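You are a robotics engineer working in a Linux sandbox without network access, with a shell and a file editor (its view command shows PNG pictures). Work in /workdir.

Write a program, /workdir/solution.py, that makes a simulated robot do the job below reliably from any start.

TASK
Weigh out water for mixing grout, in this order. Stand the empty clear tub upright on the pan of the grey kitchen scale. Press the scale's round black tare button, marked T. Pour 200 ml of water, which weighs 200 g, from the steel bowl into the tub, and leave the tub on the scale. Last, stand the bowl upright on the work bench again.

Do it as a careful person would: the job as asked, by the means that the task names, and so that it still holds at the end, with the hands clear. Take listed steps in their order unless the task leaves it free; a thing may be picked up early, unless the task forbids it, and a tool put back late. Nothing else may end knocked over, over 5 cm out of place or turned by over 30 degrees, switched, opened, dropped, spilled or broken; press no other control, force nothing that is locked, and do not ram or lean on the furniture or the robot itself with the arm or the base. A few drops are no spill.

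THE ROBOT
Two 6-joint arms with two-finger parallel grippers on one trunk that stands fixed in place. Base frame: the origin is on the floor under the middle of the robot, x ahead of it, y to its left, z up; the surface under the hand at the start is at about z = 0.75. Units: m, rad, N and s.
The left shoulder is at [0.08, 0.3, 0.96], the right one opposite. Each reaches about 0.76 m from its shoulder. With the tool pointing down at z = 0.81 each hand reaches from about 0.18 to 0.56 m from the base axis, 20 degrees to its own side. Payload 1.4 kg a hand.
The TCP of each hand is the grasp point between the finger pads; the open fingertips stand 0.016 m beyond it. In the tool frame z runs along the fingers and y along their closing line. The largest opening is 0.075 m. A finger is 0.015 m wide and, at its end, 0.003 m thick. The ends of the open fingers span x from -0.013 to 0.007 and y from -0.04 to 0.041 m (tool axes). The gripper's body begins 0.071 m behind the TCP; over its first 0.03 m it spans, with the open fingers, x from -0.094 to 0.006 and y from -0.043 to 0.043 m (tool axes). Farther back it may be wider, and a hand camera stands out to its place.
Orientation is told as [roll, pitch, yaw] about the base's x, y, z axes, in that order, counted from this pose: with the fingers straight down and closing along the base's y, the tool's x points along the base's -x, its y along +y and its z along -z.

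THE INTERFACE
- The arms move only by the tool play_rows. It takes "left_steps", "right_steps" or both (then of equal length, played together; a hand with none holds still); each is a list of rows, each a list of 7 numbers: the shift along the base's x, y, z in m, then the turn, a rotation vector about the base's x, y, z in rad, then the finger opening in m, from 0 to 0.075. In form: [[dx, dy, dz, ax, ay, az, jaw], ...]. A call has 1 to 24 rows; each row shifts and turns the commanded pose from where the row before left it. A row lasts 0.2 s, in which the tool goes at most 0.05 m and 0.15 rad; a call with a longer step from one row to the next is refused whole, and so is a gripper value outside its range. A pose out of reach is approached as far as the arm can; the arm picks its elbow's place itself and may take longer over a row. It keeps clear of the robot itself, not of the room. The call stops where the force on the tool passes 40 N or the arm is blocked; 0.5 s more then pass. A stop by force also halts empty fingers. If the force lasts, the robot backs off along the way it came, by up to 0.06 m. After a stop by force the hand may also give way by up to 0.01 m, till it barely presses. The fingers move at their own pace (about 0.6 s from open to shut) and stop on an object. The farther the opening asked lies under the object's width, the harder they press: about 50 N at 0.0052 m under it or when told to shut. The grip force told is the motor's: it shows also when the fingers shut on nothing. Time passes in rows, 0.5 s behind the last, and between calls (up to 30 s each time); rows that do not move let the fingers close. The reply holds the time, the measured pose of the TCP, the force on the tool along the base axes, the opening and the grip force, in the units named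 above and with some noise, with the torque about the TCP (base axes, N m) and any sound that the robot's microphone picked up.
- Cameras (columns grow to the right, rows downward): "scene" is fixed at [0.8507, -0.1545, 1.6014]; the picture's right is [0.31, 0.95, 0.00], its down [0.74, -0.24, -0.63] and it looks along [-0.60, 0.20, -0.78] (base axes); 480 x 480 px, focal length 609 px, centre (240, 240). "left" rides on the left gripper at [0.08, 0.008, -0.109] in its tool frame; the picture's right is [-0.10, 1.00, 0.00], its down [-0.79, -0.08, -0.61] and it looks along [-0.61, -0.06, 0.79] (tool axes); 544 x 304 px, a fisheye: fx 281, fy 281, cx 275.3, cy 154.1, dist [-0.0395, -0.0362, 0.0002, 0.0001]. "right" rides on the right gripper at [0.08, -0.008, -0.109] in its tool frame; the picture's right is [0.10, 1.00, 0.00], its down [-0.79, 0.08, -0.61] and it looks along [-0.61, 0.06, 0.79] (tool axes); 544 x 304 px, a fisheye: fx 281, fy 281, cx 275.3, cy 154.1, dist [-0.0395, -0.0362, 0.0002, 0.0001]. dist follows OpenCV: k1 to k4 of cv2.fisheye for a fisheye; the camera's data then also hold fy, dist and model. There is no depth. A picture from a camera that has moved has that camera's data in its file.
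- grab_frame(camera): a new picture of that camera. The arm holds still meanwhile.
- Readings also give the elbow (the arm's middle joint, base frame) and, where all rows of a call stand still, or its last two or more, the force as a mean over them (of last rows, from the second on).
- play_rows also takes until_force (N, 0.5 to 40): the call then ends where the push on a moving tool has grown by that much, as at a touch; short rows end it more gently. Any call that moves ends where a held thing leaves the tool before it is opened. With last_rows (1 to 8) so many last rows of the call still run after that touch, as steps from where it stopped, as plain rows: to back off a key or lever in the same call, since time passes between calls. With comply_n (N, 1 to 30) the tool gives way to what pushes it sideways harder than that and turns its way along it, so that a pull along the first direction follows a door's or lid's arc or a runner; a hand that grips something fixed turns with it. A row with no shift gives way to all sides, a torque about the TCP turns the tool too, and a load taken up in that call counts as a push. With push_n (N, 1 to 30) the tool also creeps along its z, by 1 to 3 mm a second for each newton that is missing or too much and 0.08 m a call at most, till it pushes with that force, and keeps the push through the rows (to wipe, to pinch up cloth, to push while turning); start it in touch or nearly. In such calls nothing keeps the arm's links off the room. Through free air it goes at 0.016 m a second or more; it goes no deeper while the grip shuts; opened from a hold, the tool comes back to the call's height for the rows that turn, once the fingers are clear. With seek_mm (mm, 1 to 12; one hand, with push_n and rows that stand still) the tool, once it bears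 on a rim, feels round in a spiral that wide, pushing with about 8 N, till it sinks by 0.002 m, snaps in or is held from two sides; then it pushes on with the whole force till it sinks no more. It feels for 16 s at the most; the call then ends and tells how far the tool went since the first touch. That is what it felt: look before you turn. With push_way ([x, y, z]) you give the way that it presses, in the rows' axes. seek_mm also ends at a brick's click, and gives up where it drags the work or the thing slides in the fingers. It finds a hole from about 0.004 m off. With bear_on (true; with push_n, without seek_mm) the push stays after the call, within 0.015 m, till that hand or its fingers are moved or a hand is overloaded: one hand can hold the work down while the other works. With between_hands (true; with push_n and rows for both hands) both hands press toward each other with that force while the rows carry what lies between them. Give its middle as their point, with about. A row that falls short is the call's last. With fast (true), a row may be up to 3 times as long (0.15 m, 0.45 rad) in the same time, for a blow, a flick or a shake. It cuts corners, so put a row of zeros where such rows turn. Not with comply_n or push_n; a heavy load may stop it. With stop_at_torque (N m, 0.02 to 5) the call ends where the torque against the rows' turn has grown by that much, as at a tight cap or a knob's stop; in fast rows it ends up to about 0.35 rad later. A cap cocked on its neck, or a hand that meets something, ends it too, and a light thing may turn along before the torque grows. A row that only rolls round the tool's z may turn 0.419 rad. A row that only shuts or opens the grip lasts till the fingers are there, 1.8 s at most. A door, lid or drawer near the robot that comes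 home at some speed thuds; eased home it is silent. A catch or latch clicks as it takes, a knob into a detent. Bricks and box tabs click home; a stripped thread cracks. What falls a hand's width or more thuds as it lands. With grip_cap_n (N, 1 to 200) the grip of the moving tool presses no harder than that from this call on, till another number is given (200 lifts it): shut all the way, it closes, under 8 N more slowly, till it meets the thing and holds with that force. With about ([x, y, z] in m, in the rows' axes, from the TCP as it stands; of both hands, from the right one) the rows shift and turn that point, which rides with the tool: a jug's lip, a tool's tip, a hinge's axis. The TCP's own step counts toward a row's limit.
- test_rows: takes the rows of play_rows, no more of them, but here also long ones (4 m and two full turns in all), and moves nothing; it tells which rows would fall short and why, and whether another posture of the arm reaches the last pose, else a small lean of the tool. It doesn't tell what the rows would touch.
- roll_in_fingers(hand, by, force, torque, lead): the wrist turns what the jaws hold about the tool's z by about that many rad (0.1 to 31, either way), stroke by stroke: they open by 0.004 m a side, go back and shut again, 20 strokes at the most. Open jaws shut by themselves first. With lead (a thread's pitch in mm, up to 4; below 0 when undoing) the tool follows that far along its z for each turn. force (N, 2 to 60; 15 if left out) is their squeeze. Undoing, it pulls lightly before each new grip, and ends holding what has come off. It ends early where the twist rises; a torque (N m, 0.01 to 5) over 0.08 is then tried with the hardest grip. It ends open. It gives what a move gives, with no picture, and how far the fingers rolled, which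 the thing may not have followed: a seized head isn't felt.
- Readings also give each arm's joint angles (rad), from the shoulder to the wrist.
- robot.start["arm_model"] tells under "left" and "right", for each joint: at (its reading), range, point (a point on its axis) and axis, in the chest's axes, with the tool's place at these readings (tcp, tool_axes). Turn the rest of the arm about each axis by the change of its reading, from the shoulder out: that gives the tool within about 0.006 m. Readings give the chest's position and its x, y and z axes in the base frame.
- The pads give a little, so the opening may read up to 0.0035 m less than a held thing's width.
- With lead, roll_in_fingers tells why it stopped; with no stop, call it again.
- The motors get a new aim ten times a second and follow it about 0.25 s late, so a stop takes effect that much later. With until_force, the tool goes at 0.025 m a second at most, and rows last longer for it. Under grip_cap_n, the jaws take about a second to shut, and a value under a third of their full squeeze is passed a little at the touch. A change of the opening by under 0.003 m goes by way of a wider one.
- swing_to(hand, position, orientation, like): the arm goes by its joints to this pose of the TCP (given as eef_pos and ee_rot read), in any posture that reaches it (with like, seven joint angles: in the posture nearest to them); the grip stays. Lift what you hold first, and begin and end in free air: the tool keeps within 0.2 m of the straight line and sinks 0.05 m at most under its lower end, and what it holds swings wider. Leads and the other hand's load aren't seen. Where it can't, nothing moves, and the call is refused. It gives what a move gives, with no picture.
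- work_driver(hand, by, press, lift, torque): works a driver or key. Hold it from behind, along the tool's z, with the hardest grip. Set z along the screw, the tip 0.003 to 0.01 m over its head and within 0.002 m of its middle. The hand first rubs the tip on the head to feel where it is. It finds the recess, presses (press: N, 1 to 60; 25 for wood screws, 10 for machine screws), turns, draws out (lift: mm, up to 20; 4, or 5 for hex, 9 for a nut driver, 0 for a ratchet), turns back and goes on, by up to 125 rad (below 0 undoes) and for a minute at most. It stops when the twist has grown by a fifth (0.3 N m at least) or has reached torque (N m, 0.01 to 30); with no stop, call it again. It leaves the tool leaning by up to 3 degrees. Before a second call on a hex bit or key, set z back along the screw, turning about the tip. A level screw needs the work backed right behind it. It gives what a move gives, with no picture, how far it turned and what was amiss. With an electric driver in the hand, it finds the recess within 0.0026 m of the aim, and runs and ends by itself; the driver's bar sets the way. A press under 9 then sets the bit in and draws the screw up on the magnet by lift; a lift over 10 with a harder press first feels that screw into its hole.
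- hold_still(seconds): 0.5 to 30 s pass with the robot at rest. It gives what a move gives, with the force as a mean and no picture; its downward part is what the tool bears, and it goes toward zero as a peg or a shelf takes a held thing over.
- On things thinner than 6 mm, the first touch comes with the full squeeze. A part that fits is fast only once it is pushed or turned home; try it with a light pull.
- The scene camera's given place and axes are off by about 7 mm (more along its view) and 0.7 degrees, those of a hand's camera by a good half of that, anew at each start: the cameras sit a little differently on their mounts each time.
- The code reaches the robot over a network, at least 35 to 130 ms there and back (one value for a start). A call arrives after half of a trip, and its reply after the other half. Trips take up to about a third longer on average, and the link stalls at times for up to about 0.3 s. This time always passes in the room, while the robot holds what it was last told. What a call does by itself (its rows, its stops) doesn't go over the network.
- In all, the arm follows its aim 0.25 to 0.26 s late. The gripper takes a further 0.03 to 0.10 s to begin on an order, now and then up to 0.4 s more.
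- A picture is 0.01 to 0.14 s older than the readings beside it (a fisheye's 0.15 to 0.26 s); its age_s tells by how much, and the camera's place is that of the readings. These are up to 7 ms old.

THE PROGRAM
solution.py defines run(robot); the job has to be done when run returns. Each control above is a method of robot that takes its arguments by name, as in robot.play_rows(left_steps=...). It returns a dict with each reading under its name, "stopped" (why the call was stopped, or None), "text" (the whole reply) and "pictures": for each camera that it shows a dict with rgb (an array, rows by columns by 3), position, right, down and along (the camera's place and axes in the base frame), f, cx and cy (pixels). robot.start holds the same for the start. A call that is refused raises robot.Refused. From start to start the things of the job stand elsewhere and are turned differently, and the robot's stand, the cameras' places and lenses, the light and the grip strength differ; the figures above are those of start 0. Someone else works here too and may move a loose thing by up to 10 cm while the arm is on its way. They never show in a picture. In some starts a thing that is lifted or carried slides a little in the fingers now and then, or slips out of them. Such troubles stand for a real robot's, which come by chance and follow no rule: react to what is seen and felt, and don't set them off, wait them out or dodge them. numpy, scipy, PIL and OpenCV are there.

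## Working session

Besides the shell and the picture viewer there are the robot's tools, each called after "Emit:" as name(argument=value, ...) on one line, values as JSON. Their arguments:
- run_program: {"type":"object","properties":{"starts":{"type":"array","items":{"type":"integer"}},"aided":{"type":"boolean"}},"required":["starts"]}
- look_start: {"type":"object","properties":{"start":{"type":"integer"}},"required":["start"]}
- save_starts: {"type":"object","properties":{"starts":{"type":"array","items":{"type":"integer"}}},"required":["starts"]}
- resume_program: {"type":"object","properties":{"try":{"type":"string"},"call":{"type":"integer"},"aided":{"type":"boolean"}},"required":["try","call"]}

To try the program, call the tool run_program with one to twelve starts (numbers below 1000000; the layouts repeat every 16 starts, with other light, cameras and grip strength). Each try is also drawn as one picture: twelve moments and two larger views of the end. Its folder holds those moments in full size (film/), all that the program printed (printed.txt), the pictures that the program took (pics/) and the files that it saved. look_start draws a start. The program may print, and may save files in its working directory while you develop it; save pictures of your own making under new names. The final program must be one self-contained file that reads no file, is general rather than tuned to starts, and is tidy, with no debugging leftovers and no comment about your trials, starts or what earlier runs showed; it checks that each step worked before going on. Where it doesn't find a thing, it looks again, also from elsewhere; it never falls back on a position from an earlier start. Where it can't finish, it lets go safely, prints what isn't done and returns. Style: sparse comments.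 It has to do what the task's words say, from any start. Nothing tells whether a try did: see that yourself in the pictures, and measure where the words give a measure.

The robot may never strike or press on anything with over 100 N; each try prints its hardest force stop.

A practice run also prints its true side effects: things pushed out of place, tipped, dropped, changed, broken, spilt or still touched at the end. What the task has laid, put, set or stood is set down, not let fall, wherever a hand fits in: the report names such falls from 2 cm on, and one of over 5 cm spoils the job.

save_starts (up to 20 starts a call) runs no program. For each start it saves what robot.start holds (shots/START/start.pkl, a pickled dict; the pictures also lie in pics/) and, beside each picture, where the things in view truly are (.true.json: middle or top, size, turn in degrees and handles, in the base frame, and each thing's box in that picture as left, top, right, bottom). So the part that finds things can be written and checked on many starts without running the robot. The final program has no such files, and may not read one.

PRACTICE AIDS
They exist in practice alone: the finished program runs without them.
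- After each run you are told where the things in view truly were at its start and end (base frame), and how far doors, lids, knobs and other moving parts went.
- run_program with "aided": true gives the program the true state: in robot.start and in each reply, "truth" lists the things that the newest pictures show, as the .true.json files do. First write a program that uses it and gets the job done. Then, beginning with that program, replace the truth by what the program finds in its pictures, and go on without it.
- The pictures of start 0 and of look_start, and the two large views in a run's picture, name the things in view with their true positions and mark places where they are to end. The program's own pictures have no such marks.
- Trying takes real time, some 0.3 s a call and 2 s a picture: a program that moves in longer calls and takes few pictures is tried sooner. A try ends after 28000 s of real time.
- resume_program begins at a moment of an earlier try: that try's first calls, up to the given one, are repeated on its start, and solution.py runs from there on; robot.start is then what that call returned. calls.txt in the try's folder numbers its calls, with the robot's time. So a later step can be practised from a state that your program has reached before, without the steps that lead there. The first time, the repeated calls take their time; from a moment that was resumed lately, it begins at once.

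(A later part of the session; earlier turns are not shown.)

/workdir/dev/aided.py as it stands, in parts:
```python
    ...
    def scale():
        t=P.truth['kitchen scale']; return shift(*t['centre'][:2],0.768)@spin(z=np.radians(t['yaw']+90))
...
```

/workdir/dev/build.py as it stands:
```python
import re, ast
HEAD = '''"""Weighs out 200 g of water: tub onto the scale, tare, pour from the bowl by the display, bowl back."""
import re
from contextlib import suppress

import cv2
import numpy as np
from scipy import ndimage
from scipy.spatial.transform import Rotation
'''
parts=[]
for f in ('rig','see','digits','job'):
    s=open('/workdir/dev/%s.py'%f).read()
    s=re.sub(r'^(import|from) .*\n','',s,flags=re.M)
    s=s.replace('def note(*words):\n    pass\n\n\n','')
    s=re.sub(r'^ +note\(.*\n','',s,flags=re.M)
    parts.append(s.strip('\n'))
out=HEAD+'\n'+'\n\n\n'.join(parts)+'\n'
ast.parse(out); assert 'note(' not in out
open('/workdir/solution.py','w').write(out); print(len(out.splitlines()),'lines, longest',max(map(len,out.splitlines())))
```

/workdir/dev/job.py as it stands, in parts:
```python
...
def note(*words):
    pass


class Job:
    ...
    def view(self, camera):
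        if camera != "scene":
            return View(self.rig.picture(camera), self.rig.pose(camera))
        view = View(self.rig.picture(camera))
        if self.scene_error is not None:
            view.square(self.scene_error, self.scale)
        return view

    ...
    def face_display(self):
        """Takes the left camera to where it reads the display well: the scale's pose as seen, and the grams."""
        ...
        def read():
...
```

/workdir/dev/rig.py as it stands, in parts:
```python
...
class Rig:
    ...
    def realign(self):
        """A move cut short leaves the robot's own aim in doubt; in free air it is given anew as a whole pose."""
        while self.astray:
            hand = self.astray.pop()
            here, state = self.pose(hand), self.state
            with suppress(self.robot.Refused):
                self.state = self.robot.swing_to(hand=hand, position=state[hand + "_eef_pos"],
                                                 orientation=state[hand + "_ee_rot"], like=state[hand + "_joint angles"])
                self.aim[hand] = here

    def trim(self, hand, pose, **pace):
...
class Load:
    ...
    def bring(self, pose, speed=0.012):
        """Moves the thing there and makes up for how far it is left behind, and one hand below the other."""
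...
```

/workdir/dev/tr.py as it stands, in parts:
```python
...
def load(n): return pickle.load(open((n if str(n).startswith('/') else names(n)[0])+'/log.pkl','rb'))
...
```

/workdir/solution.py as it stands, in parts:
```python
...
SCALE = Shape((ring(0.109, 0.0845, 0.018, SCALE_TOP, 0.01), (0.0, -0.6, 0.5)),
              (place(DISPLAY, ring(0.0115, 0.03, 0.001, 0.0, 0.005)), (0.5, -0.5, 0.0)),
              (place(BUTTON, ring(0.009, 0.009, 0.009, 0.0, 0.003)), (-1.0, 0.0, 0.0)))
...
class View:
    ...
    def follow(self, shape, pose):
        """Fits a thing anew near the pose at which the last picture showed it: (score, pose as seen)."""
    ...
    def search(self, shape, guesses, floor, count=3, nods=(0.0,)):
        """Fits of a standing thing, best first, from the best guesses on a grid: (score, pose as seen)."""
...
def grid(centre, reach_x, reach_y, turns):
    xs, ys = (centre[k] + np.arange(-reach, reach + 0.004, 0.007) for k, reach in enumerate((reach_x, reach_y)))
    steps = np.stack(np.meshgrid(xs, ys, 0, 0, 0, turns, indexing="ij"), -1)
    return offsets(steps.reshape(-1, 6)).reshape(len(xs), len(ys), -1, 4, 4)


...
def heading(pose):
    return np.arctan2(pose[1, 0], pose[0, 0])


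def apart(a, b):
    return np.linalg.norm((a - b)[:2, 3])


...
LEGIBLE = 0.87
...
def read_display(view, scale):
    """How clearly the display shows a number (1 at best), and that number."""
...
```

```bash
cd /workdir; cat dev/see.py dev/digits.py
```

```text
import cv2
import numpy as np
from scipy import ndimage
from scipy.spatial.transform import Rotation
from rig import *

BENCH = 0.75
SCALE_TOP = 0.018
DISPLAY = shift(-0.086, 0.0, SCALE_TOP)
BUTTON = shift(-0.086, -0.055, SCALE_TOP + 0.003)
PAN = shift(0.018, 0.0, SCALE_TOP)
TUB_HALF = (0.088, 0.081)
TUB_HEIGHT = 0.116
BOWL_RADIUS = 0.094
BOWL_HEIGHT = 0.09


def corners(half_x, half_y, radius, z, count):
    """Points round the corners of a level rectangle, anticlockwise."""
    angles = (np.arange(count) + 0.5) * 2 * np.pi / count
    out = np.column_stack([np.cos(angles), np.sin(angles)])
    return np.column_stack([np.sign(out) * (half_x - radius, half_y - radius) + radius * out, np.full(count, z)])


def ring(half_x, half_y, radius, z, spacing):
    """Short strokes, evenly spaced along such a rectangle."""
    path = corners(half_x, half_y, radius, z, 128)
    path = np.vstack([path, path[:1]])
    run = np.r_[0, np.cumsum(np.linalg.norm(np.diff(path, axis=0), axis=1))]
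    at = np.linspace(0, run[-1], round(run[-1] / spacing), endpoint=False)[:, None] + (0, 0.001)
    return np.dstack([np.interp(at, run, axis) for axis in path.T])


class Shape:
    """Strokes along a thing's edges. Each weighs three signs: lighter inside, redder inside, any edge."""

    def __init__(self, *parts):
        self.strokes = np.concatenate([strokes for strokes, _ in parts]).astype(np.float32)
        self.weights = np.concatenate([np.tile(w, (len(strokes), 1)) for strokes, w in parts]).astype(np.float32)

    def seen_from(self, eyes):
        return self.strokes, self.weights


class Tub(Shape):
    """A clear tub shows other edges on the side that faces the camera, and its walls' outline."""

    def __init__(self, *parts, foot, top, wall):
        super().__init__(*[(strokes, near) for strokes, near, _ in parts])
        self.behind = Shape(*[(strokes, far) for strokes, _, far in parts]).weights
        self.foot, self.top, self.wall = foot.astype(np.float32), top.astype(np.float32), np.float32(wall)

    def seen_from(self, eyes):
        along = self.strokes[:, 1] - self.strokes[:, 0]
        outward = np.cross(along, np.float32([0, 0, 1])) * 1000 + np.float32([0, 0, -0.1])
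        facing = eyes @ outward.T > (outward * self.strokes[:, 0]).sum(1)
        weights = np.where(facing[..., None], self.weights, self.behind)
        outward = np.cross(np.roll(self.foot, -1, 0) - self.foot, self.top - self.foot)
        facing = (eyes @ outward.T > (outward * self.foot).sum(1)).astype(int)
        change = facing - np.roll(facing, 1, 1)
        at = np.float32(np.linspace(0.05, 0.9, 11)[:, None] + (0, 0.01))[..., None]
        sides = [self.foot[i, None, None] + (self.top - self.foot)[i, None, None] * way
                 for i, way in ((change.argmin(1), at), (change.argmax(1), at[:, ::-1]))]
        walls = np.broadcast_to(facing.any(1)[:, None, None] * self.wall, (len(eyes), 2 * len(at), 3))
        strokes = np.broadcast_to(self.strokes, (len(eyes), *self.strokes.shape))
        return np.concatenate([strokes, *sides], 1), np.concatenate([weights, walls], 1)


SCALE = Shape((ring(0.109, 0.0845, 0.018, SCALE_TOP, 0.01), (0.0, -0.6, 0.5)),
              (place(DISPLAY, ring(0.0115, 0.03, 0.001, 0.0, 0.005)), (0.5, -0.5, 0.0)),
              (place(BUTTON, ring(0.009, 0.009, 0.009, 0.0, 0.003)), (-1.0, 0.0, 0.0)))
BOWL = Shape((ring(*[BOWL_RADIUS] * 3, 0.089, 0.007), (0.15, -0.3, 0.8)),
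             (ring(*[0.087] * 3, 0.088, 0.01), (-0.7, 0.0, 0.2)),
             (ring(*[0.04] * 3, 0.016, 0.01), (0.4, 0.0, 0.0)))
TUB = Tub((ring(*TUB_HALF, 0.03, 0.114, 0.012), (0.5, -0.4, 0.2), (0.2, -0.4, 0.3)),
          (ring(0.072, 0.065, 0.017, 0.114, 0.012), (-0.3, 0.3, 0.1), (-0.6, 0.3, 0.1)),
          (ring(0.065, 0.057, 0.014, 0.003, 0.01), (-1.0, -0.2, 0.2), (0.0, 0.0, 0.0)),
          (ring(0.055, 0.048, 0.008, 0.003, 0.012), (0.3, 0.0, 0.0), (0.2, 0.0, 0.1)),
          foot=corners(0.065, 0.057, 0.014, 0.005, 24), top=corners(0.074, 0.067, 0.018, 0.105, 24),
          wall=(-0.9, -0.2, 0.2))


class View:
    """A picture, with its edges kept as fields that outlines can be laid over."""

    def __init__(self, picture, tool=None):
        self.lens = picture
        self.rgb = picture["rgb"].astype(np.float32)
        self.pose = np.eye(4)
        self.pose[:3] = np.column_stack([picture[k] for k in ("right", "down", "along", "position")])
        self.on_hand = tool is not None
        self.pivot = (tool if self.on_hand else self.pose)[:3, 3]
        self.lean = 0.05 if self.on_hand else 0.008
        self.squared = False
        self.fields = {}

    def project(self, points):
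        """Pixels of points given in the camera's axes."""
        lens = self.lens
        x, y, z = points[..., 0], points[..., 1], points[..., 2]
        if "dist" in lens:
            radius = np.sqrt(x * x + y * y) + 1e-9
            angle = np.minimum(np.arctan2(radius, z), 1.25)
            a2 = angle * angle
            k1, k2, k3, k4 = map(float, lens["dist"])
            gain = angle * (1 + a2 * (k1 + a2 * (k2 + a2 * (k3 + a2 * k4)))) / radius
        else:
            gain = 1 / np.maximum(z, 1e-3)
        return (float(lens["cx"]) + float(lens["f"]) * x * gain,
                float(lens["cy"]) + float(lens.get("fy", lens["f"])) * y * gain)

    def sample(self, image, pose, points):
        u, v = self.project(place(np.linalg.inv(self.pose) @ pose, points).astype(np.float32))
        return cv2.remap(image, u, v, cv2.INTER_CUBIC)

    def clear(self):
        """Where the picture shows the room, not the lens's border or the hand's own fingers."""
        if not self.on_hand:
            return np.ones(self.rgb.shape[:2], bool)
        grey = cv2.GaussianBlur(self.rgb.mean(2), (0, 0), 1.0)
        dark = grey < 1.45 * np.median(grey[-25:, 200:350])
        dark[:100] = False
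        blobs, _ = ndimage.label(ndimage.binary_opening(dark))
        fingers = np.isin(blobs, blobs[-25:, 200:350]) & dark
        return ~ndimage.binary_dilation(fingers | (grey < 6), iterations=3)

    def field(self, blur):
        blur = 0.0 if blur < 0.6 else 1.5 ** round(np.log(blur) / np.log(1.5))
        if not self.fields:
            level, clear = np.log(self.rgb + 12), self.clear()
            slopes = []
            for channel, width in ((level.mean(2), 0.7), (level[..., 0] - level[..., 1], 1.3)):
                dy, dx = np.gradient(cv2.GaussianBlur(channel, (0, 0), width))
                power = dx * dx + dy * dy
                usual = 0.5 * (power + cv2.GaussianBlur(power, (0, 0), 2.0)) + 2 * np.median(power[clear]) + 1e-7
                slopes.append((dx + 1j * dy) * clear / np.sqrt(usual))
            slopes.append(slopes[0] ** 2)
            self.fields[0.0] = np.array([np.dstack([s.real, s.imag]) for s in slopes], np.float32)
        if blur not in self.fields:
            self.fields[blur] = [cv2.GaussianBlur(f, (0, 0), blur) * np.float32(np.hypot(1, 0.5 * blur))
                                 for f in self.fields[0.0]]
        return self.fields[blur]

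    def signs(self, strokes, local, blur):
        ends = strokes.reshape(*strokes.shape[:-3], -1, 3) @ local[:, :3, :3].transpose(0, 2, 1) + local[:, None, :3, 3]
        u, v = self.project(ends)
        inward = (v[:, 1::2] - v[:, ::2]) - 1j * (u[:, 1::2] - u[:, ::2])
        inward /= np.abs(inward) + 1e-9
        u, v = np.ascontiguousarray(u[:, ::2]), np.ascontiguousarray(v[:, ::2])
        pixels = blur * self.lens["f"] / np.linalg.norm(local[:, :3, 3].mean(0))
        found = [cv2.remap(f, u, v, cv2.INTER_LINEAR) for f in self.field(pixels)]
        return np.stack([f[..., 0] * way.real + f[..., 1] * way.imag
                         for f, way in zip(found, (inward, inward, inward * inward))], -1)

    def match(self, shape, poses, blur):
        """How well the shape's edges lie on the picture's, for each of the poses."""
        values = []
        for first in range(0, len(poses), 1000):
            local = (np.linalg.inv(self.pose) @ poses[first:first + 1000]).astype(np.float32)
            strokes, weights = shape.seen_from(-np.einsum("nij,ni->nj", local[:, :3, :3], local[:, :3, 3]))
            values.append((self.signs(strokes, local, blur) * weights).sum((1, 2)))
        return np.concatenate(values)

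    def nodded(self, turn):
        return shift(*self.pivot) @ turn @ shift(*-self.pivot)

    def level_with(self, pose, rotation):
        """Where a thing seen at that pose is, given its true rotation: the rest is the camera's error."""
        error = np.eye(4)
        error[:3, :3] = rotation[:3, :3] @ pose[:3, :3].T
        return self.nodded(error) @ pose

    def square(self, error, landmark):
        """Takes out the camera's error as it showed at the landmark."""
        self.pose, self.pivot = error @ self.pose, landmark[:3, 3]
        self.lean, self.squared = 0.015, True

    def follow(self, shape, pose):
        """Fits a thing anew near the pose at which the last picture showed it: (score, pose as seen)."""
        give = (0.004, 0.004, 0.003, 0.01, 0.01, 0.015)

        def oddness(poses):
            moves = np.linalg.inv(pose) @ poses
            return ((np.c_[moves[:, :3, 3], Rotation.from_matrix(moves[:, :3, :3]).as_rotvec()] / give) ** 2).sum(1)

        return fit(shape, [self], pose, pose, np.multiply(give, 0.7), oddness, 100)

    def search(self, shape, guesses, floor, count=3, nods=(0.0,)):
        """Fits of a standing thing, best first, from the best guesses on a grid: (score, pose as seen)."""

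        def oddness(poses):
            up, offset = poses[:, :3, 2], poses[:, :3, 3] - self.pivot
            height = self.pivot[2] + (up * offset).sum(1) - floor(poses)
            loose = 0.01 if self.on_hand and not self.squared else 0.006
            return (up[:, :2] ** 2).sum(1) / self.lean ** 2 + (height / loose) ** 2

        poses = guesses.reshape(-1, 4, 4).copy()
        poses[:, 2, 3] = floor(poses)
        poses = np.concatenate([self.nodded(spin(*nod * self.pose[:3, 0])) @ poses for nod in nods])
        value = self.match(shape, poses, 0.003).reshape(len(nods), *guesses.shape[:3])
        peaks = np.flatnonzero(value == ndimage.maximum_filter(value, (3, 5, 5, 5)))
        lean = min(self.lean, 0.035)
        fits = [fit(shape, [self], guess, guess, (0.007, 0.007, 0.005, lean, lean, 0.07), oddness)
                for guess in poses[peaks[np.argsort(-value.ravel()[peaks])[:count]]]]
        return sorted(fits, key=lambda found: -found[0])


def offsets(steps):
    poses = np.tile(np.eye(4), (len(steps), 1, 1))
    poses[:, :3, :3] = Rotation.from_rotvec(steps[:, 3:]).as_matrix()
    poses[:, :3, 3] = steps[:, :3]
    return poses


def grid(centre, reach_x, reach_y, turns):
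    xs, ys = (centre[k] + np.arange(-reach, reach + 0.004, 0.007) for k, reach in enumerate((reach_x, reach_y)))
    steps = np.stack(np.meshgrid(xs, ys, 0, 0, 0, turns, indexing="ij"), -1)
    return offsets(steps.reshape(-1, 6)).reshape(len(xs), len(ys), -1, 4, 4)


def fit(shape, views, guess, frame, spread, oddness, count=200):
    """Shifts and turns the guess in that frame till the shape lies best on the pictures: (score, pose)."""
    random = np.random.default_rng(0)
    inside = np.linalg.inv(frame) @ guess

    def worth(steps, blur):
        poses = frame @ offsets(steps) @ inside
        return sum(view.match(shape, poses, blur) for view in views) - 20 * np.log1p(oddness(poses) / 20), poses

    mean, scatter = np.zeros(6), np.diag(np.square(spread))
    for blur in np.geomspace(min(0.6 * spread[0], 0.006), 0.0005, 18):
        tries = random.multivariate_normal(mean, scatter, count)
        best = tries[np.argsort(-worth(tries, blur)[0])[:20]]
        scatter = 0.4 * scatter + 0.6 * (best - mean).T @ (best - mean) / len(best)
        mean = best.mean(0)
    scores, poses = worth(mean[None], 0.0)
    return float(scores[0]), poses[0]


def fit_held(shape, views, expected, tool, give):
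    """Like fit, for a thing that may have slid or turned in the fingers by about give (tool axes)."""
    back = np.linalg.inv(expected) @ tool

    def oddness(poses):
        slips = np.linalg.inv(tool) @ poses @ back
        return ((np.c_[slips[:, :3, 3], Rotation.from_matrix(slips[:, :3, :3]).as_rotvec()] / give) ** 2).sum(1)

    slips = [np.eye(4), spin(y=-0.25), spin(y=0.25)]
    slips += [shift(z=-0.02) @ spin(x=hinge) @ shift(z=0.035) for hinge in (-0.25, -0.5)]
    guesses = [tool @ slip @ np.linalg.inv(back) for slip in slips]
    return max((fit(shape, views, guess, tool, np.multiply(give, 0.7), oddness, 400) for guess in guesses),
               key=lambda found: found[0])


def heading(pose):
    return np.arctan2(pose[1, 0], pose[0, 0])


def apart(a, b):
    return np.linalg.norm((a - b)[:2, 3])


def on_bench(poses):
    return np.full(len(poses), BENCH)
import cv2
import numpy as np
from see import *

FONT = (
    " .+###+.   :##+    :+###+.  :####+.     :##. .+#####:  .+###+. :######+. :####+:  :####+.          ",
    " +#+.+#:  +###+   .##::+#: :##::+#:    :###. .##:...   +#+::+: .::::+##..##:.:#+..##:.+#:          ",
    ".#+. .#+..:.:#+   .+:  .#+..:.  :#+   .++##. .#+.     .#+.  ..      :#: :#+. .#+.:#+  .#+. .+++:++:",
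    ":#+  .+#.   :#+        :#+      :#:   ++:+#. .##:::.  :#+....      .#+. .+#. :#+ :#+  .+#..+#+:+##:",
    ":#+  .+#.   :#+       .##:    :+#+.  :+:.+#. .######: :##+##+.     +#:   :####+. :#+. :##.:#+. .+#:",
    ":#+  .+#.   :#+      :##:    .+##+. .+:  +#. .++:.:#+.:##:.:#+.   .#+    :#++++: .+#++###.:#:   +#:",
    ":#+  .+#.   :#+     :##:       .:#+.+#:..+#:.     .+#::#+  .+#.   +#:   :#+. .+#. .:++:++.+#:   :#:",
    ".#+. .++.   :#+    :#+.    ...  .+#.+#######: .   .+#::#+  .+#.  .##.   +#:  .+#:     .++.+#+. .+#:",
    ".+#: :#+    :#+.  .##:. .  :#+. :#+..:..:+#+.:#+. :#+..+#. :#+.  :#+    :#+. .##..++..:#: :##:.:##:",
    " :##+#+. .:+###++::######+..+#####:      +#. .+##+##:  :##+##:   :#:    .+#++##: .+####+. .:##++##:",
    "  :++:.  .:++++++..:::::+:. .:++:.       ::.  .:++:.    .:+:.    :+:     .:++:.   .:++:.   .::..+#:",
    "                                                                                           .:. .+#:",
    "                                                                                          .+#+:+#+ ",
    "                                                                                           .:+++:. ",
)
LEGIBLE = 0.87
INK = np.pad(np.float32([[" .:+#".index(dot) for dot in row] for row in FONT]), ((1, 1), (0, 0)))
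GLYPHS = [cv2.resize(cell, (18, 32)) for cell in np.hsplit(INK, 11)]


def read_display(view, scale):
    """How clearly the display shows a number (1 at best), and that number."""
    readings = []
    for minus, count in ((0, 1), (0, 2), (0, 3), (11, 1), (11, 2), (11, 3)):
        width = minus + 18 * count + 29
        pitch = min(0.000667, 0.0517 / width)
        across, down = np.meshgrid(np.arange(-48, 49) * pitch, np.arange(-20, 20) * pitch)
        grey = view.sample(view.rgb, scale @ DISPLAY, np.dstack([-down, -across, 0 * down])).mean(2)
        paper = cv2.blur(cv2.morphologyEx(grey, cv2.MORPH_CLOSE, np.ones((11, 11))), (7, 7))
        ink = (1 - grey / np.maximum(paper, 1)) * (np.abs(across) < 0.0285) * (np.abs(down) < 0.0108)
        ink = np.pad(ink, ((0, 0), (4, 4))).astype(np.float32)
        maps = np.array([cv2.matchTemplate(ink, glyph, cv2.TM_CCOEFF_NORMED) for glyph in GLYPHS])
        left = (97 - width) // 2
        cells = [left + minus + 18 * k for k in range(count)]
        unit = left + width - 19
        total = maps[10, :, unit:unit + 9] + sum(maps[:10, :, x:x + 9].max(0) for x in cells)
        dy, dx = np.unravel_index(total.argmax(), total.shape)
        line = np.zeros_like(ink)
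        line[dy + 14:dy + 17, left + dx + 1:left + dx + max(minus - 1, 0)] = 4
        line[dy:dy + 32, unit + dx:unit + dx + 18] = GLYPHS[10]
        value, margin = 0, 1.0
        for x in cells:
            near = maps[:10, max(dy - 1, 0):dy + 2, max(x + dx - 1, 0):x + dx + 2].max((1, 2))
            second, digit = np.argsort(near)[-2:]
            line[dy:dy + 32, x + dx:x + dx + 18] = GLYPHS[digit]
            value, margin = 10 * value + int(digit), min(margin, near[digit] - near[second])
        likeness = cv2.matchTemplate(ink, line, cv2.TM_CCOEFF_NORMED)[0, 0]
        readings.append((float(likeness) - 3 * max(0.04 - float(margin), 0), -value if minus else value))
    return max(readings)
```

```bash
cd /workdir; sed -n 1,330p dev/job.py
```

```text
import numpy as np
from rig import *
from see import *
from digits import *

TARGET = 200
FULL_TILT = 0.66
SURE_SCALE, SURE_THING, SURE_HELD, SURE_RIM = 70, 55, 45, 48
ANY_TURN = np.arange(0, np.pi, np.pi / 20)
TUB_SLIP = (0.02, 0.008, 0.012, 0.08, 0.2, 0.07)
WRIST = np.array([-0.043, 0.0, -0.2])

# Tool poses, told from the scale or its button.
RIGHT_WATCH = shift(-0.13, -0.21, 0.28) @ spin(z=0.3) @ spin(y=-0.35) @ DOWN
LEFT_WATCH = shift(-0.09, 0.21, 0.22) @ DOWN
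READING_POSES = (shift(-0.1, 0.17, 0.13) @ DOWN, shift(-0.09, 0.18, 0.22) @ DOWN,
                 shift(-0.03, 0.22, 0.13) @ DOWN, shift(-0.15, 0.12, 0.17) @ spin(y=-0.2) @ DOWN)
PRESS = spin(y=-0.48) @ spin(z=2.1) @ DOWN @ shift(z=-0.016)


def by_rim(bearing, lean, ahead, above, radius=0.086):
    """A tool's pose at the bowl's rim, told from the bowl, whose x points at the lip."""
    rim = spin(z=bearing + np.pi / 2) @ shift(ahead, -radius, BOWL_HEIGHT + above)
    return rim @ spin(x=0.2) @ spin(y=-lean) @ DOWN


HOLDS = {"left": by_rim(-2.72, 0.92, 0.012, -0.037), "right": by_rim(-1.05, 0.58, 0.0, -0.035)}
OVERS = {"left": by_rim(-2.72, 0.92, 0.012, 0.035, 0.096), "right": by_rim(-1.05, 0.58, 0.0, 0.035, 0.096)}
LOOKS = {"left": by_rim(-2.72, 0.55, -0.1, 0.06), "right": by_rim(-1.05, 0.25, -0.025, 0.05)}


class Stuck(Exception):
    """The job can't go on."""


class Upset(Exception):
    """Something has moved or slipped; the job can go on after a fresh look."""


def up(z):
    return shift(z=z)


def standing(pose, z):
    return shift(pose[0, 3], pose[1, 3], z) @ spin(z=heading(pose))


def note(*words):
    pass


class Job:
    def __init__(self, robot):
        self.rig = Rig(robot)
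        self.scale = None
        self.scene_error = None
        self.tub = shift(0.4, 0.25, BENCH)
        self.bowl = shift(0.4, -0.3, BENCH)
        self.placed = self.tared = False
        self.water = 0
        self.deeper = dict.fromkeys(HANDS, 0.0)
        self.load = None

    # Looking

    def view(self, camera):
        if camera != "scene":
            return View(self.rig.picture(camera), self.rig.pose(camera))
        view = View(self.rig.picture(camera))
        if self.scene_error is not None:
            view.square(self.scene_error, self.scale)
        return view

    def sight_scale(self, view, sure=SURE_SCALE):
        if self.scale is None:
            guesses = grid((0.48, 0.0), 0.2, 0.25, np.arange(-0.6, 0.61, 0.1))
        else:
            guesses = grid(self.scale[:2, 3], 0.12, 0.12, heading(self.scale) + np.arange(-0.5, 0.51, 0.1))
        score, pose = view.search(SCALE, guesses, on_bench)[0]
        note("scale", view, score, pose)
        return (score, pose) if score > sure else (0.0, None)

    def look(self, *cameras):
        """New views. The scale is found afresh, and each camera that shows it is squared with its place."""
        views = [self.view(camera) for camera in cameras]
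        sights = [(view, *self.sight_scale(view)) for view in views]
        sights = [(view, score - 60, pose) for view, score, pose in sights if pose is not None]
        if sights:
            turn = spin(z=np.average([heading(pose) for _, _, pose in sights],
                                     weights=[trust * (1 if view.on_hand else 20) for view, trust, _ in sights]))
            spot = np.average([view.level_with(pose, turn)[:2, 3] for view, _, pose in sights], axis=0,
                              weights=[trust * (10 if view.squared else 1) for view, trust, _ in sights])
            fresh = shift(*spot, BENCH) @ turn
            slack = 0.008 if any(view.squared for view, _, _ in sights) else 0.025
            if self.scale is None or max(apart(fresh, self.scale), 0.15 * abs(heading(fresh) - heading(self.scale))) > slack:
                self.scale = fresh
        for view, trust, pose in sights:
            if not view.squared:
                error = self.scale @ np.linalg.inv(pose)
                view.square(error, self.scale)
                if not view.on_hand and trust > 35:
                    self.scene_error = error
        return views

    def floor(self, poses):
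        """Height of what things at these poses stand on: the bench or the scale."""
        spots = place(np.linalg.inv(self.scale), poses[..., :3, 3])
        return BENCH + SCALE_TOP * ((np.abs(spots[..., 0]) < 0.11) & (np.abs(spots[..., 1]) < 0.085))

    def find(self, shape, views, around, reach=0.13, sure=SURE_THING):
        """Where the views best agree that the thing stands; None if they are not sure of any place."""
        noise, guesses = 0.6 * sure, grid(around[:2, 3], reach, reach, ANY_TURN if shape is TUB else [0.0])
        fits = [[(max(score - noise, 0), view.level_with(pose, spin(z=heading(pose))), view.squared)
                 for score, pose in view.search(shape, guesses, self.floor, 4)] for view in views]
        groups = [[near[0] for others in fits if (near := [f for f in others if apart(f[1], pose) < 0.03])]
                  for own in fits for _, pose, _ in own]
        group = max(groups, key=lambda group: sum(trust for trust, _, _ in group))
        note("find", views, [[round(f[0] + noise) for f in own] for own in fits], [(g[0] + noise, *g[1:]) for g in group])
        if noise + sum(trust for trust, _, _ in group) < sure:
            return None
        best = max(group, key=lambda found: found[0])[1].copy()
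        best[:2, 3] = np.average([pose[:2, 3] for _, pose, _ in group], axis=0,
                                 weights=[trust ** 2 * (1 if squared else 0.2) for trust, _, squared in group])
        return standing(best, self.floor(best))

    def survey(self, shape, around):
        """Looks for a thing from one place after another."""
        for left, right in (((0.3, 0.43), (0.32, -0.25)), ((0.3, 0.12), (0.27, -0.45)),
                            ((0.4, 0.3), (0.36, -0.1)), ((0.24, 0.33), (0.26, -0.33))):
            self.rise()
            self.rig.move(left=[shift(*left, 0.98) @ DOWN],
                          right=[shift(*right, 1.03) @ spin(z=0.3) @ spin(y=-0.35) @ DOWN], rest=1)
            views = self.look("scene", "left", "right")
            if self.scale is not None and (pose := self.find(shape, views, around, 0.22)) is not None:
                return pose
        raise Stuck("the %s can't be found" % ("scale" if self.scale is None else "tub" if shape is TUB else "bowl"))

    def rise(self):
        """Takes both empty hands straight up, clear of everything; their next move shuts the fingers."""
        rig = self.rig
        rig.sag = {hand: np.zeros(6) for hand in HANDS}
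        low = {hand: [up(0.95 - aim[2, 3]) @ aim] for hand, aim in rig.aim.items() if aim[2, 3] < 0.94}
        if low:
            rig.move(**low, speed=0.02)
        rig.realign()
        rig.jaw = dict.fromkeys(HANDS, 0.0)
        if rig.aim["left"][1, 3] < -0.12:
            rig.move(left=[shift(0.29, 0.0, 0.98) @ spin(z=-0.9) @ spin(y=-0.4) @ DOWN])

    def watch(self):
        """Both hands stand back, and all three cameras look at the scale."""
        self.rise()
        self.rig.move(left=[self.scale @ LEFT_WATCH], right=[self.scale @ RIGHT_WATCH], rest=1)
        return self.look("scene", "left", "right")

    def grams(self, views):
        readings = [read_display(view, self.scale) for view in views]
        note("grams", views, readings)
        likeness, grams = max(readings)
        return grams if likeness > LEGIBLE else self.face_display()[1]

    def face_display(self):
        """Takes the left camera to where it reads the display well: the scale's pose as seen, and the grams."""
        for legible in (LEGIBLE + 0.05, LEGIBLE):
            for pose in READING_POSES:
                self.rig.move(left=[self.scale @ pose], rest=1)
                view = self.view("left")
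                _, seen = self.sight_scale(view)
                if seen is not None:
                    likeness, grams = read_display(view, seen)
                    note("display", view, likeness, grams)
                    if likeness > legible:
                        return seen, grams
        raise Stuck("the display can't be read")

    # The tub

    def tub_on_pan(self, views):
        tub = self.find(TUB, views, self.tub)
        self.tub = tub if tub is not None else self.survey(TUB, self.tub)
        return apart(self.tub, self.scale @ PAN) < 0.018

    def stand_tub(self):
        if self.scale is None:
            self.tub = self.survey(TUB, self.tub)
        else:
            self.placed = self.tub_on_pan(self.watch())
        if not self.placed:
            self.carry_tub()
            self.placed = self.tub_on_pan(self.watch())
        if not self.placed:
            raise Upset("the tub doesn't stand on the pan")

    def tub_grip(self):
        """A hold on the wall that faces left, and the tub's pose on the pan with that wall to the left."""
        astray = np.abs((heading(self.tub) + np.arange(4) * np.pi / 2 - 1.4 + np.pi) % (2 * np.pi) - np.pi)
        for side in np.argsort(astray)[:2]:
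            for pitch in (-0.4, -0.15):
                turn = spin(z=(side - 1) * np.pi / 2)
                # The fingers pinch the rim, slanted so that the outer tip props up the wall.
                rim = turn @ shift(0, TUB_HALF[side % 2] - 0.007, TUB_HEIGHT) @ spin(x=-0.3)
                hold = rim @ up(-0.042) @ spin(y=pitch) @ DOWN
                over = rim @ up(0.04) @ spin(y=pitch) @ DOWN
                if self.rig.reaches(left=[up(0.03) @ self.tub @ over, self.tub @ hold]):
                    return over, hold, PAN @ turn.T
        raise Stuck("the tub is out of reach")

    def reach_tub(self):
        """Puts the open fingers astride a wall, after a last look from just above it."""
        rig = self.rig
        for _ in range(4):
            over = self.tub @ self.tub_grip()[0]
            rig.jaw["left"] = 0.075
            rig.move(left=[up(0.03) @ over, over], right=[self.scale @ RIGHT_WATCH], rest=1)
            before, tub = self.tub, self.find(TUB, self.look("scene", "right"), self.tub)
            self.tub = tub if tub is not None else self.survey(TUB, self.tub)
            turned = (heading(self.tub) - heading(before) + np.pi / 4) % (np.pi / 2) - np.pi / 4
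            if tub is not None and apart(tub, before) < 0.015 and abs(turned) < 0.15:
                over, hold, on_pan = self.tub_grip()
                rig.move(left=[self.tub @ over, self.tub @ hold], speed=0.012, rest=1)
                return hold, on_pan
            rig.move(left=[up(0.02) @ rig.aim["left"]])
        raise Upset("the tub doesn't stay where it was seen")

    def regard(self, hold):
        """The hold on the tub (the tool's pose told from it), measured anew if the cameras can."""
        if self.rig.gap("left") < 0.004:
            raise Upset("the tub slipped out of the fingers")
        views = [view for view in self.look("scene", "right") if view.squared]
        if views:
            tool = self.rig.pose("left")
            score, pose = fit_held(TUB, views, tool @ np.linalg.inv(hold), tool, TUB_SLIP)
            note("held", views, score, pose, tool @ np.linalg.inv(hold))
            if score > SURE_HELD * len(views):
                return np.linalg.inv(pose) @ tool
        return hold

    def carry_tub(self):
        rig = self.rig
        hold, on_pan = self.reach_tub()
        rig.grip(0.0, "left")
        try:
            lifted = standing(self.tub, BENCH + 0.052)
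            rig.move(left=[lifted @ hold], speed=0.012, rest=1)
            rig.trim("left", lifted @ hold, speed=0.012, rest=1)
            hold = self.regard(hold)
            goal = up(0.045) @ self.scale @ on_pan
            if apart(lifted, goal) > 0.23:
                beside = stepped(goal, step(goal, lifted) * 0.19 / apart(lifted, goal))
                rig.move(left=[lifted @ hold, beside @ hold], speed=0.018, rest=1)
                lifted, hold = beside, self.regard(hold)
            rig.move(left=[lifted @ hold, up(0.045) @ self.scale @ on_pan @ hold], speed=0.018, rest=1)
            hold = self.regard(hold)
            self.tub = self.scale @ on_pan
            rig.move(left=[up(0.035) @ self.tub @ hold], speed=0.012, rest=1)
            rig.trim("left", up(0.035) @ self.tub @ hold, speed=0.012)
            rig.sag["left"][2] = 0.0
            # The arm stretches a little as the pan takes the weight.
            rig.move(left=[shift(-0.01, 0.009, -0.008) @ self.tub @ hold], speed=0.005, rest=1)
        finally:
            rig.grip(0.07, "left")
            rig.sag["left"] = np.zeros(6)
            rig.move(left=[rig.pose("left") @ shift(z=-0.075)], speed=0.012)

    # The tare button

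    def tare(self):
        rig = self.rig
        button = self.scale @ BUTTON
        way_in = [button @ shift(-0.02, -0.04, 0.19) @ spin(y=-0.3) @ spin(z=1.2) @ DOWN,
                  button @ shift(-0.02, 0.03, 0.13) @ PRESS, button @ shift(-0.01, 0.04, 0.06) @ PRESS]
        rig.move(right=way_in, rest=1)
        for aside in ((-0.002, 0), (-0.007, 0), (-0.002, -0.006), (-0.002, 0.006)):
            view = self.view("right")
            _, seen = self.sight_scale(view, 55)
            if seen is None or apart(seen, self.scale) > 0.04:
                break
            button[:3, 3] = (view.level_with(seen, self.scale) @ BUTTON)[:3, 3]
            clicked = self.press(button @ shift(*aside))
            rig.move(right=[up(0.02) @ button @ PRESS, way_in[-1]], speed=0.015, rest=1)
            if clicked:
                break
        rig.sag["right"] = np.zeros(6)
        rig.move(right=way_in[1::-1])
        views = self.watch()
        self.tared = abs(self.grams(views)) <= 1
        if not self.tared:
            raise Upset("the scale isn't tared")
        return views

    def press(self, button):
        rig = self.rig
        above = up(0.018) @ button @ PRESS
        rig.move(right=[up(0.012) @ above, above], speed=0.012, rest=1)
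        rig.sag["right"][:3] += (above - rig.pose("right"))[:3, 3]
        rig.move(right=[up(-0.006) @ above], speed=0.006)
        for depth in np.arange(-0.003, 0.017, 0.003):
            # Drawn back as it goes down, so that the slanting fingers don't slide onto the pan.
            rig.move(right=[button @ shift(-0.4 * max(depth, 0), 0, -depth) @ PRESS], speed=0.005)
            if "click" in rig.state["text"]:
                return True
        return False

    # The bowl

    def bowl_turn(self, hands):
        """The bowl's pose, turned so that these hands reach their holds."""
        for turn in (-0.55, -0.75, -0.35, -0.15, 0.1):
            bowl = shift(*self.bowl[:2, 3], BENCH) @ spin(z=turn)
            if self.rig.reaches(**{hand: [up(z) @ bowl @ HOLDS[hand] for z in (0.08, -0.01)] for hand in hands}):
                return bowl
        raise Stuck("the bowl is out of reach")

    def sight_bowl(self, hand, sure, slack):
        """Where that hand has to be told the bowl stands, by its own camera; None if it isn't seen there."""
        view = self.view(hand)
        # The hand's true pose differs from its reading mostly by a turn about the wrist.
        view.pivot, view.lean = place(self.rig.pose(hand), WRIST), 0.07
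        guesses = grid(self.bowl[:2, 3], 0.035, 0.035, [0.0])
        score, seen = view.search(BOWL, guesses, on_bench, 8, np.linspace(-0.14, 0.14, 15))[0]
        view.pivot = view.pivot - (self.bowl @ HOLDS[hand])[:3, :3] @ WRIST
        spot = view.level_with(seen, spin(z=heading(seen)))
        note("find", [view], [[round(score)]], [(score, spot, False)])
        if score > sure and apart(spot, self.bowl) < slack:
            return shift(*spot[:3, 3]) @ spin(z=heading(self.bowl))

    def take_bowl(self, *hands):
        """Grips the rim with these hands, after a last look from just above it."""
        rig = self.rig
        self.bowl = self.bowl_turn(hands)
```

```bash
cd /workdir; sed -n 331,700p dev/job.py
```

```text
        rig.jaw.update(dict.fromkeys(hands, 0.075))
        for z in (0.03, 0.0):
            rig.move(**{hand: [up(z) @ self.bowl @ LOOKS[hand]] for hand in hands}, rest=int(z == 0))
        spots = {"left": self.sight_bowl("left", SURE_RIM, 0.05)} if "left" in hands else {}
        spots["right"] = self.sight_bowl("right", SURE_THING, 0.028)
        if spots["right"] is None:
            raise Upset("the bowl isn't where it was seen")
        spots = {hand: self.bowl if spot is None else spot for hand, spot in spots.items()}
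        rig.move(**{hand: [spot @ OVERS[hand]] for hand, spot in spots.items()}, speed=0.02)
        rig.move(**{hand: [up(-self.deeper[hand]) @ spot @ HOLDS[hand]] for hand, spot in spots.items()},
                 speed=0.01, rest=1)
        # Half shut, the fingers centre the bowl while it is still free to slide.
        rig.grip(0.024, *hands)
        rig.grip(0.0, *hands)
        if not self.gripped(hands):
            rig.grip(0.05, *hands)
            raise Upset("the bowl can't be gripped")
        self.load = Load(rig, self.bowl, hands)

    def gripped(self, hands):
        """Whether these hands have the wall well below the rim; one that hasn't goes deeper next time."""
        shallow = [hand for hand in hands if self.rig.gap(hand) < 0.0125]
        self.deeper.update({hand: min(self.deeper[hand] + 0.006, 0.012) for hand in shallow})
        return not shallow

    def carry(self, pose, speed):
        if not (self.load.bring(pose, speed) and self.load.firm()):
            raise Upset("the bowl can't be carried on")

    def set_down(self, spot, *way):
        load = self.load
        for pose in (*way, up(0.02) @ spot):
            any(load.bring(pose, speed) for speed in (0.012, 0.012, 0.025))
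        for _ in range(2):
            load.relax()
            if load.move(spot, speed=0.005, rate=0.02, rest=1):
                break
        if load.felt and load.pose()[2, 3] > BENCH + 0.025:
            raise Stuck("the bowl can't be set down and is still held")
        self.rig.grip(0.05, *load.told)
        self.bowl, self.load = spot, None

    def locate_bowl(self, views):
        bowl = self.find(BOWL, views, self.bowl, 0.22)
        self.bowl = bowl if bowl is not None else self.survey(BOWL, self.bowl)

    def draw_bowl_near(self, views):
        """Moves the bowl, just over the bench, to where both hands reach it."""
        spot = shift(max(0.378, self.scale[0, 3] - 0.105), self.scale[1, 3] - 0.235, BENCH)
        self.locate_bowl(views)
        for _ in range(3):
            if apart(self.bowl, spot) < 0.025:
                return
            self.take_bowl("right")
            end = self.bowl
            try:
                self.carry(up(0.02) @ end, 0.006)
                end = spot @ spin(z=heading(end))
            finally:
                self.set_down(end)
            self.locate_bowl(self.watch())
        raise Upset("the bowl can't be drawn near")

    def pouring(self, tilt):
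        """The bowl's pose with its lip over the tub; the lip comes down as the bowl tilts."""
        turn = np.interp(self.tub[0, 3], (0.44, 0.54), (-0.38, -0.22))
        height = TUB_HEIGHT + max(0.052, 0.13 - 0.115 * tilt)
        lip = shift(*self.tub[:3, 3]) @ spin(z=turn) @ shift(-0.029, 0.004, height)
        return lip @ spin(y=tilt) @ shift(-BOWL_RADIUS, 0, -BOWL_HEIGHT)

    def add_water(self, views):
        """Two hands carry the full bowl, so that one still has it if the other's grip gives."""
        self.draw_bowl_near(views)
        self.take_bowl(*HANDS)
        home, high = self.bowl, shift(-0.04, 0.02, 0.175) @ self.bowl
        try:
            self.carry(up(0.04) @ home, 0.006)
            if not self.gripped(HANDS):
                raise Upset("the bowl slides in the fingers")
            self.carry(high, 0.012)
            tub = self.find(TUB, [self.view("scene")], self.tub, 0.11, sure=75)
            if tub is not None and apart(tub, self.tub) > 0.035:
                raise Upset("the tub has been moved")
            self.carry(up(0.01) @ self.pouring(0.0), 0.014)
            self.pour()
        finally:
            here = self.load.pose()
            way = [standing(here, high[2, 3]), high] if here[1, 3] > high[1, 3] + 0.03 else []
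            self.set_down(home, *way)

    def pour(self):
        """Tilts the bowl by the display. The last grams follow a pause, as only a reading at rest is true."""
        rig, load = self.rig, self.load
        tilt, seen = 0.0, None

        def turn(to, pace):
            nonlocal tilt
            # The soft wrists let the bowl lag, so beyond the full tilt only the hands turn on.
            load.ease[4] = max(to - FULL_TILT, 0.0)
            start, end = min(tilt, FULL_TILT), min(to, FULL_TILT)
            way = np.linspace(start, end, max(int(np.ceil(abs(end - start) / pace)), 1) + 1)[1:]
            arrived = load.move(*map(self.pouring, way), speed=0.02, rate=0.1)
            tilt = to if arrived else min(tilt, to)
            return arrived

        def tip(to, pace=0.035):
            if not turn(to, pace):
                raise Upset("the bowl can't be tilted further")

        def read():
            nonlocal seen
            if not load.firm():
                raise Upset("the bowl has slid in the fingers")
            view = self.view("right")
            if seen is None:
                score, seen = view.search(SCALE, grid(self.scale[:2, 3], 0.04, 0.04, [heading(self.scale)]), on_bench, 2)[0]
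            else:
                score, seen = view.follow(SCALE, seen)
            likeness, grams = read_display(view, seen)
            note("weigh", view, likeness, grams, tilt, score, seen)
            if likeness > LEGIBLE:
                return grams
            seen = None

        def weigh(nudge=0.0):
            for _ in range(5):
                grams = read()
                if grams is None and nudge:
                    tip(tilt + nudge)
                elif grams is not None and grams >= self.water - 5:
                    return grams
            raise Upset("the display can't be read" if grams is None else "the scale's reading has fallen")

        def trickle(goal, first_step, slowest, fastest):
            past = [(rig.state["t"] - 1.0, self.water)] * 2
            while tilt < 1.1:
                grams, now = weigh(), rig.state["t"]
                flow = max(grams - past[-2][1], 0) / (now - past[-2][0])
                past.append((now, grams))
                if grams + 0.9 * flow >= goal:
                    return
                wanted = np.clip((goal - grams) / 3, slowest, fastest)
                more = np.clip(0.0008 * wanted + 0.001 * (wanted - flow), -0.03, 0.018)
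                tip(tilt + (first_step if grams < self.water + 2 else more))
            raise Stuck("the bowl holds too little water")

        try:
            tip(0.51)
            self.carry(self.pouring(tilt), 0.008)
            # The display comes into the camera's view as the bowl tilts.
            weigh(nudge=0.025)
            for _ in range(6):
                if self.water < TARGET - 40:
                    trickle(TARGET - 4, 0.03, 7.0, 16.0)
                else:
                    trickle(TARGET - 2, 0.008, 2.5, 6.0)
                last = tilt
                tip(last - 0.12, 0.06)
                rig.wait(2.0)
                self.water = weigh(nudge=0.015)
                if self.water >= TARGET - 3:
                    break
                tip(last - 0.015)
        finally:
            load.sag[2] += 0.01
            turn(min(tilt, 0.4), 0.06)
            turn(0.0, 0.05)

    def work(self):
        self.stand_tub()
        views = self.watch() if self.tared else self.tare()
        self.water = self.grams(views)
        if self.water < TARGET - 4:
            self.add_water(views)
            views = self.watch()
            self.water = self.grams(views)
        if self.water < TARGET - 4:
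            raise Upset("the tub holds only %d g" % self.water)
        self.locate_bowl(views)
        print("The scale shows %d g." % self.water)

    def finish(self):
        for _ in range(8):
            try:
                return self.work()
            except Upset as why:
                trouble = why
                note("upset", str(why))
            except (Stuck, self.rig.robot.Refused) as why:
                trouble = why
                break
        if self.load is None:
            self.rise()
        steps = {"standing the tub on the scale": self.placed, "taring": self.tared,
                 "pouring the water": self.water >= TARGET - 4, "standing the bowl on the bench": self.load is None}
        undone = ", ".join(name for name, done in steps.items() if not done)
        print("Not done: %s (%s)." % (undone or "the last check", trouble))


def run(robot):
    Job(robot).finish()
```

```bash
cd /workdir/dev; cp job.py old/job_before_tidy.py; cp rig.py old/rig_before_tidy.py
python - <<'EOF'
import re
def sub(f, a, b):
    s=open(f).read()
    assert s.count(a)==1, (f, a, s.count(a))
    open(f,'w').write(s.replace(a,b))
sub('rig.py','''                self.state = self.robot.swing_to(hand=hand, position=state[hand + "_eef_pos"],
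                                                 orientation=state[hand + "_ee_rot"], like=state[hand + "_joint angles"])
''','''                self.state = self.robot.swing_to(hand=hand, position=state[hand + "_eef_pos"],
                                                 orientation=state[hand + "_ee_rot"],
                                                 like=state[hand + "_joint angles"])
''')
sub('job.py','''            if self.scale is None or max(apart(fresh, self.scale), 0.15 * abs(heading(fresh) - heading(self.scale))) > slack:
                self.scale = fresh
''','''            if (self.scale is None or apart(fresh, self.scale) > slack
                    or 0.15 * abs(heading(fresh) - heading(self.scale)) > slack):
                self.scale = fresh
''')
sub('job.py','''                score, seen = view.search(SCALE, grid(self.scale[:2, 3], 0.04, 0.04, [heading(self.scale)]), on_bench, 2)[0]
            else:
                score, seen = view.follow(SCALE, seen)
            likeness, grams = read_display(view, seen)
            note("weigh", view, likeness, grams, tilt, score, seen)
''','''                guesses = grid(self.scale[:2, 3], 0.04, 0.04, [heading(self.scale)])
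                _, seen = view.search(SCALE, guesses, on_bench, 2)[0]
            else:
                _, seen = view.follow(SCALE, seen)
            likeness, grams = read_display(view, seen)
            note("weigh", view, likeness, grams, tilt, _, seen)
''')
sub('job.py','''        return grams if likeness > LEGIBLE else self.face_display()[1]
''','''        return grams if likeness > LEGIBLE else self.face_display()
''')
sub('job.py','''        """Takes the left camera to where it reads the display well: the scale's pose as seen, and the grams."""
''','''        """Takes the left camera to where it reads the display well, and tells the grams."""
''')
sub('job.py','''                        return seen, grams
''','''                        return grams
''')
sub('job.py','''            any(load.bring(pose, speed) for speed in (0.012, 0.012, 0.025))
''','''            for speed in (0.012, 0.012, 0.025):
                if load.bring(pose, speed):
                    break
''')
EOF
grep -n "face_display" *.py | grep -v onehand; python build.py; python -m pyflakes ../solution.py 2>/dev/null || echo "no pyflakes"; python - <<'EOF'
import ast,collections
src=open('/workdir/solution.py').read()
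t=ast.parse(src)
names=collections.Counter(n.id for n in ast.walk(t) if isinstance(n,ast.Name))+collections.Counter(n.attr for n in ast.walk(t) if isinstance(n,ast.Attribute))
for n in ast.walk(t):
    if isinstance(n,(ast.FunctionDef,ast.ClassDef)) and names[n.name]==0 and not n.name.startswith('__'): print('unused def',n.name)
loads=collections.Counter(n.id for n in ast.walk(t) if isinstance(n,ast.Name) and isinstance(n.ctx,ast.Load))
for n in ast.walk(t):
    if isinstance(n,ast.Name) and isinstance(n.ctx,ast.Store) and loads[n.id]==0 and n.id!='_': print('unused var',n.id,n.lineno)
EOF
```

```text
job.py:161:        return grams if likeness > LEGIBLE else self.face_display()
job.py:163:    def face_display(self):
1003 lines, longest 120
no pyflakes
```

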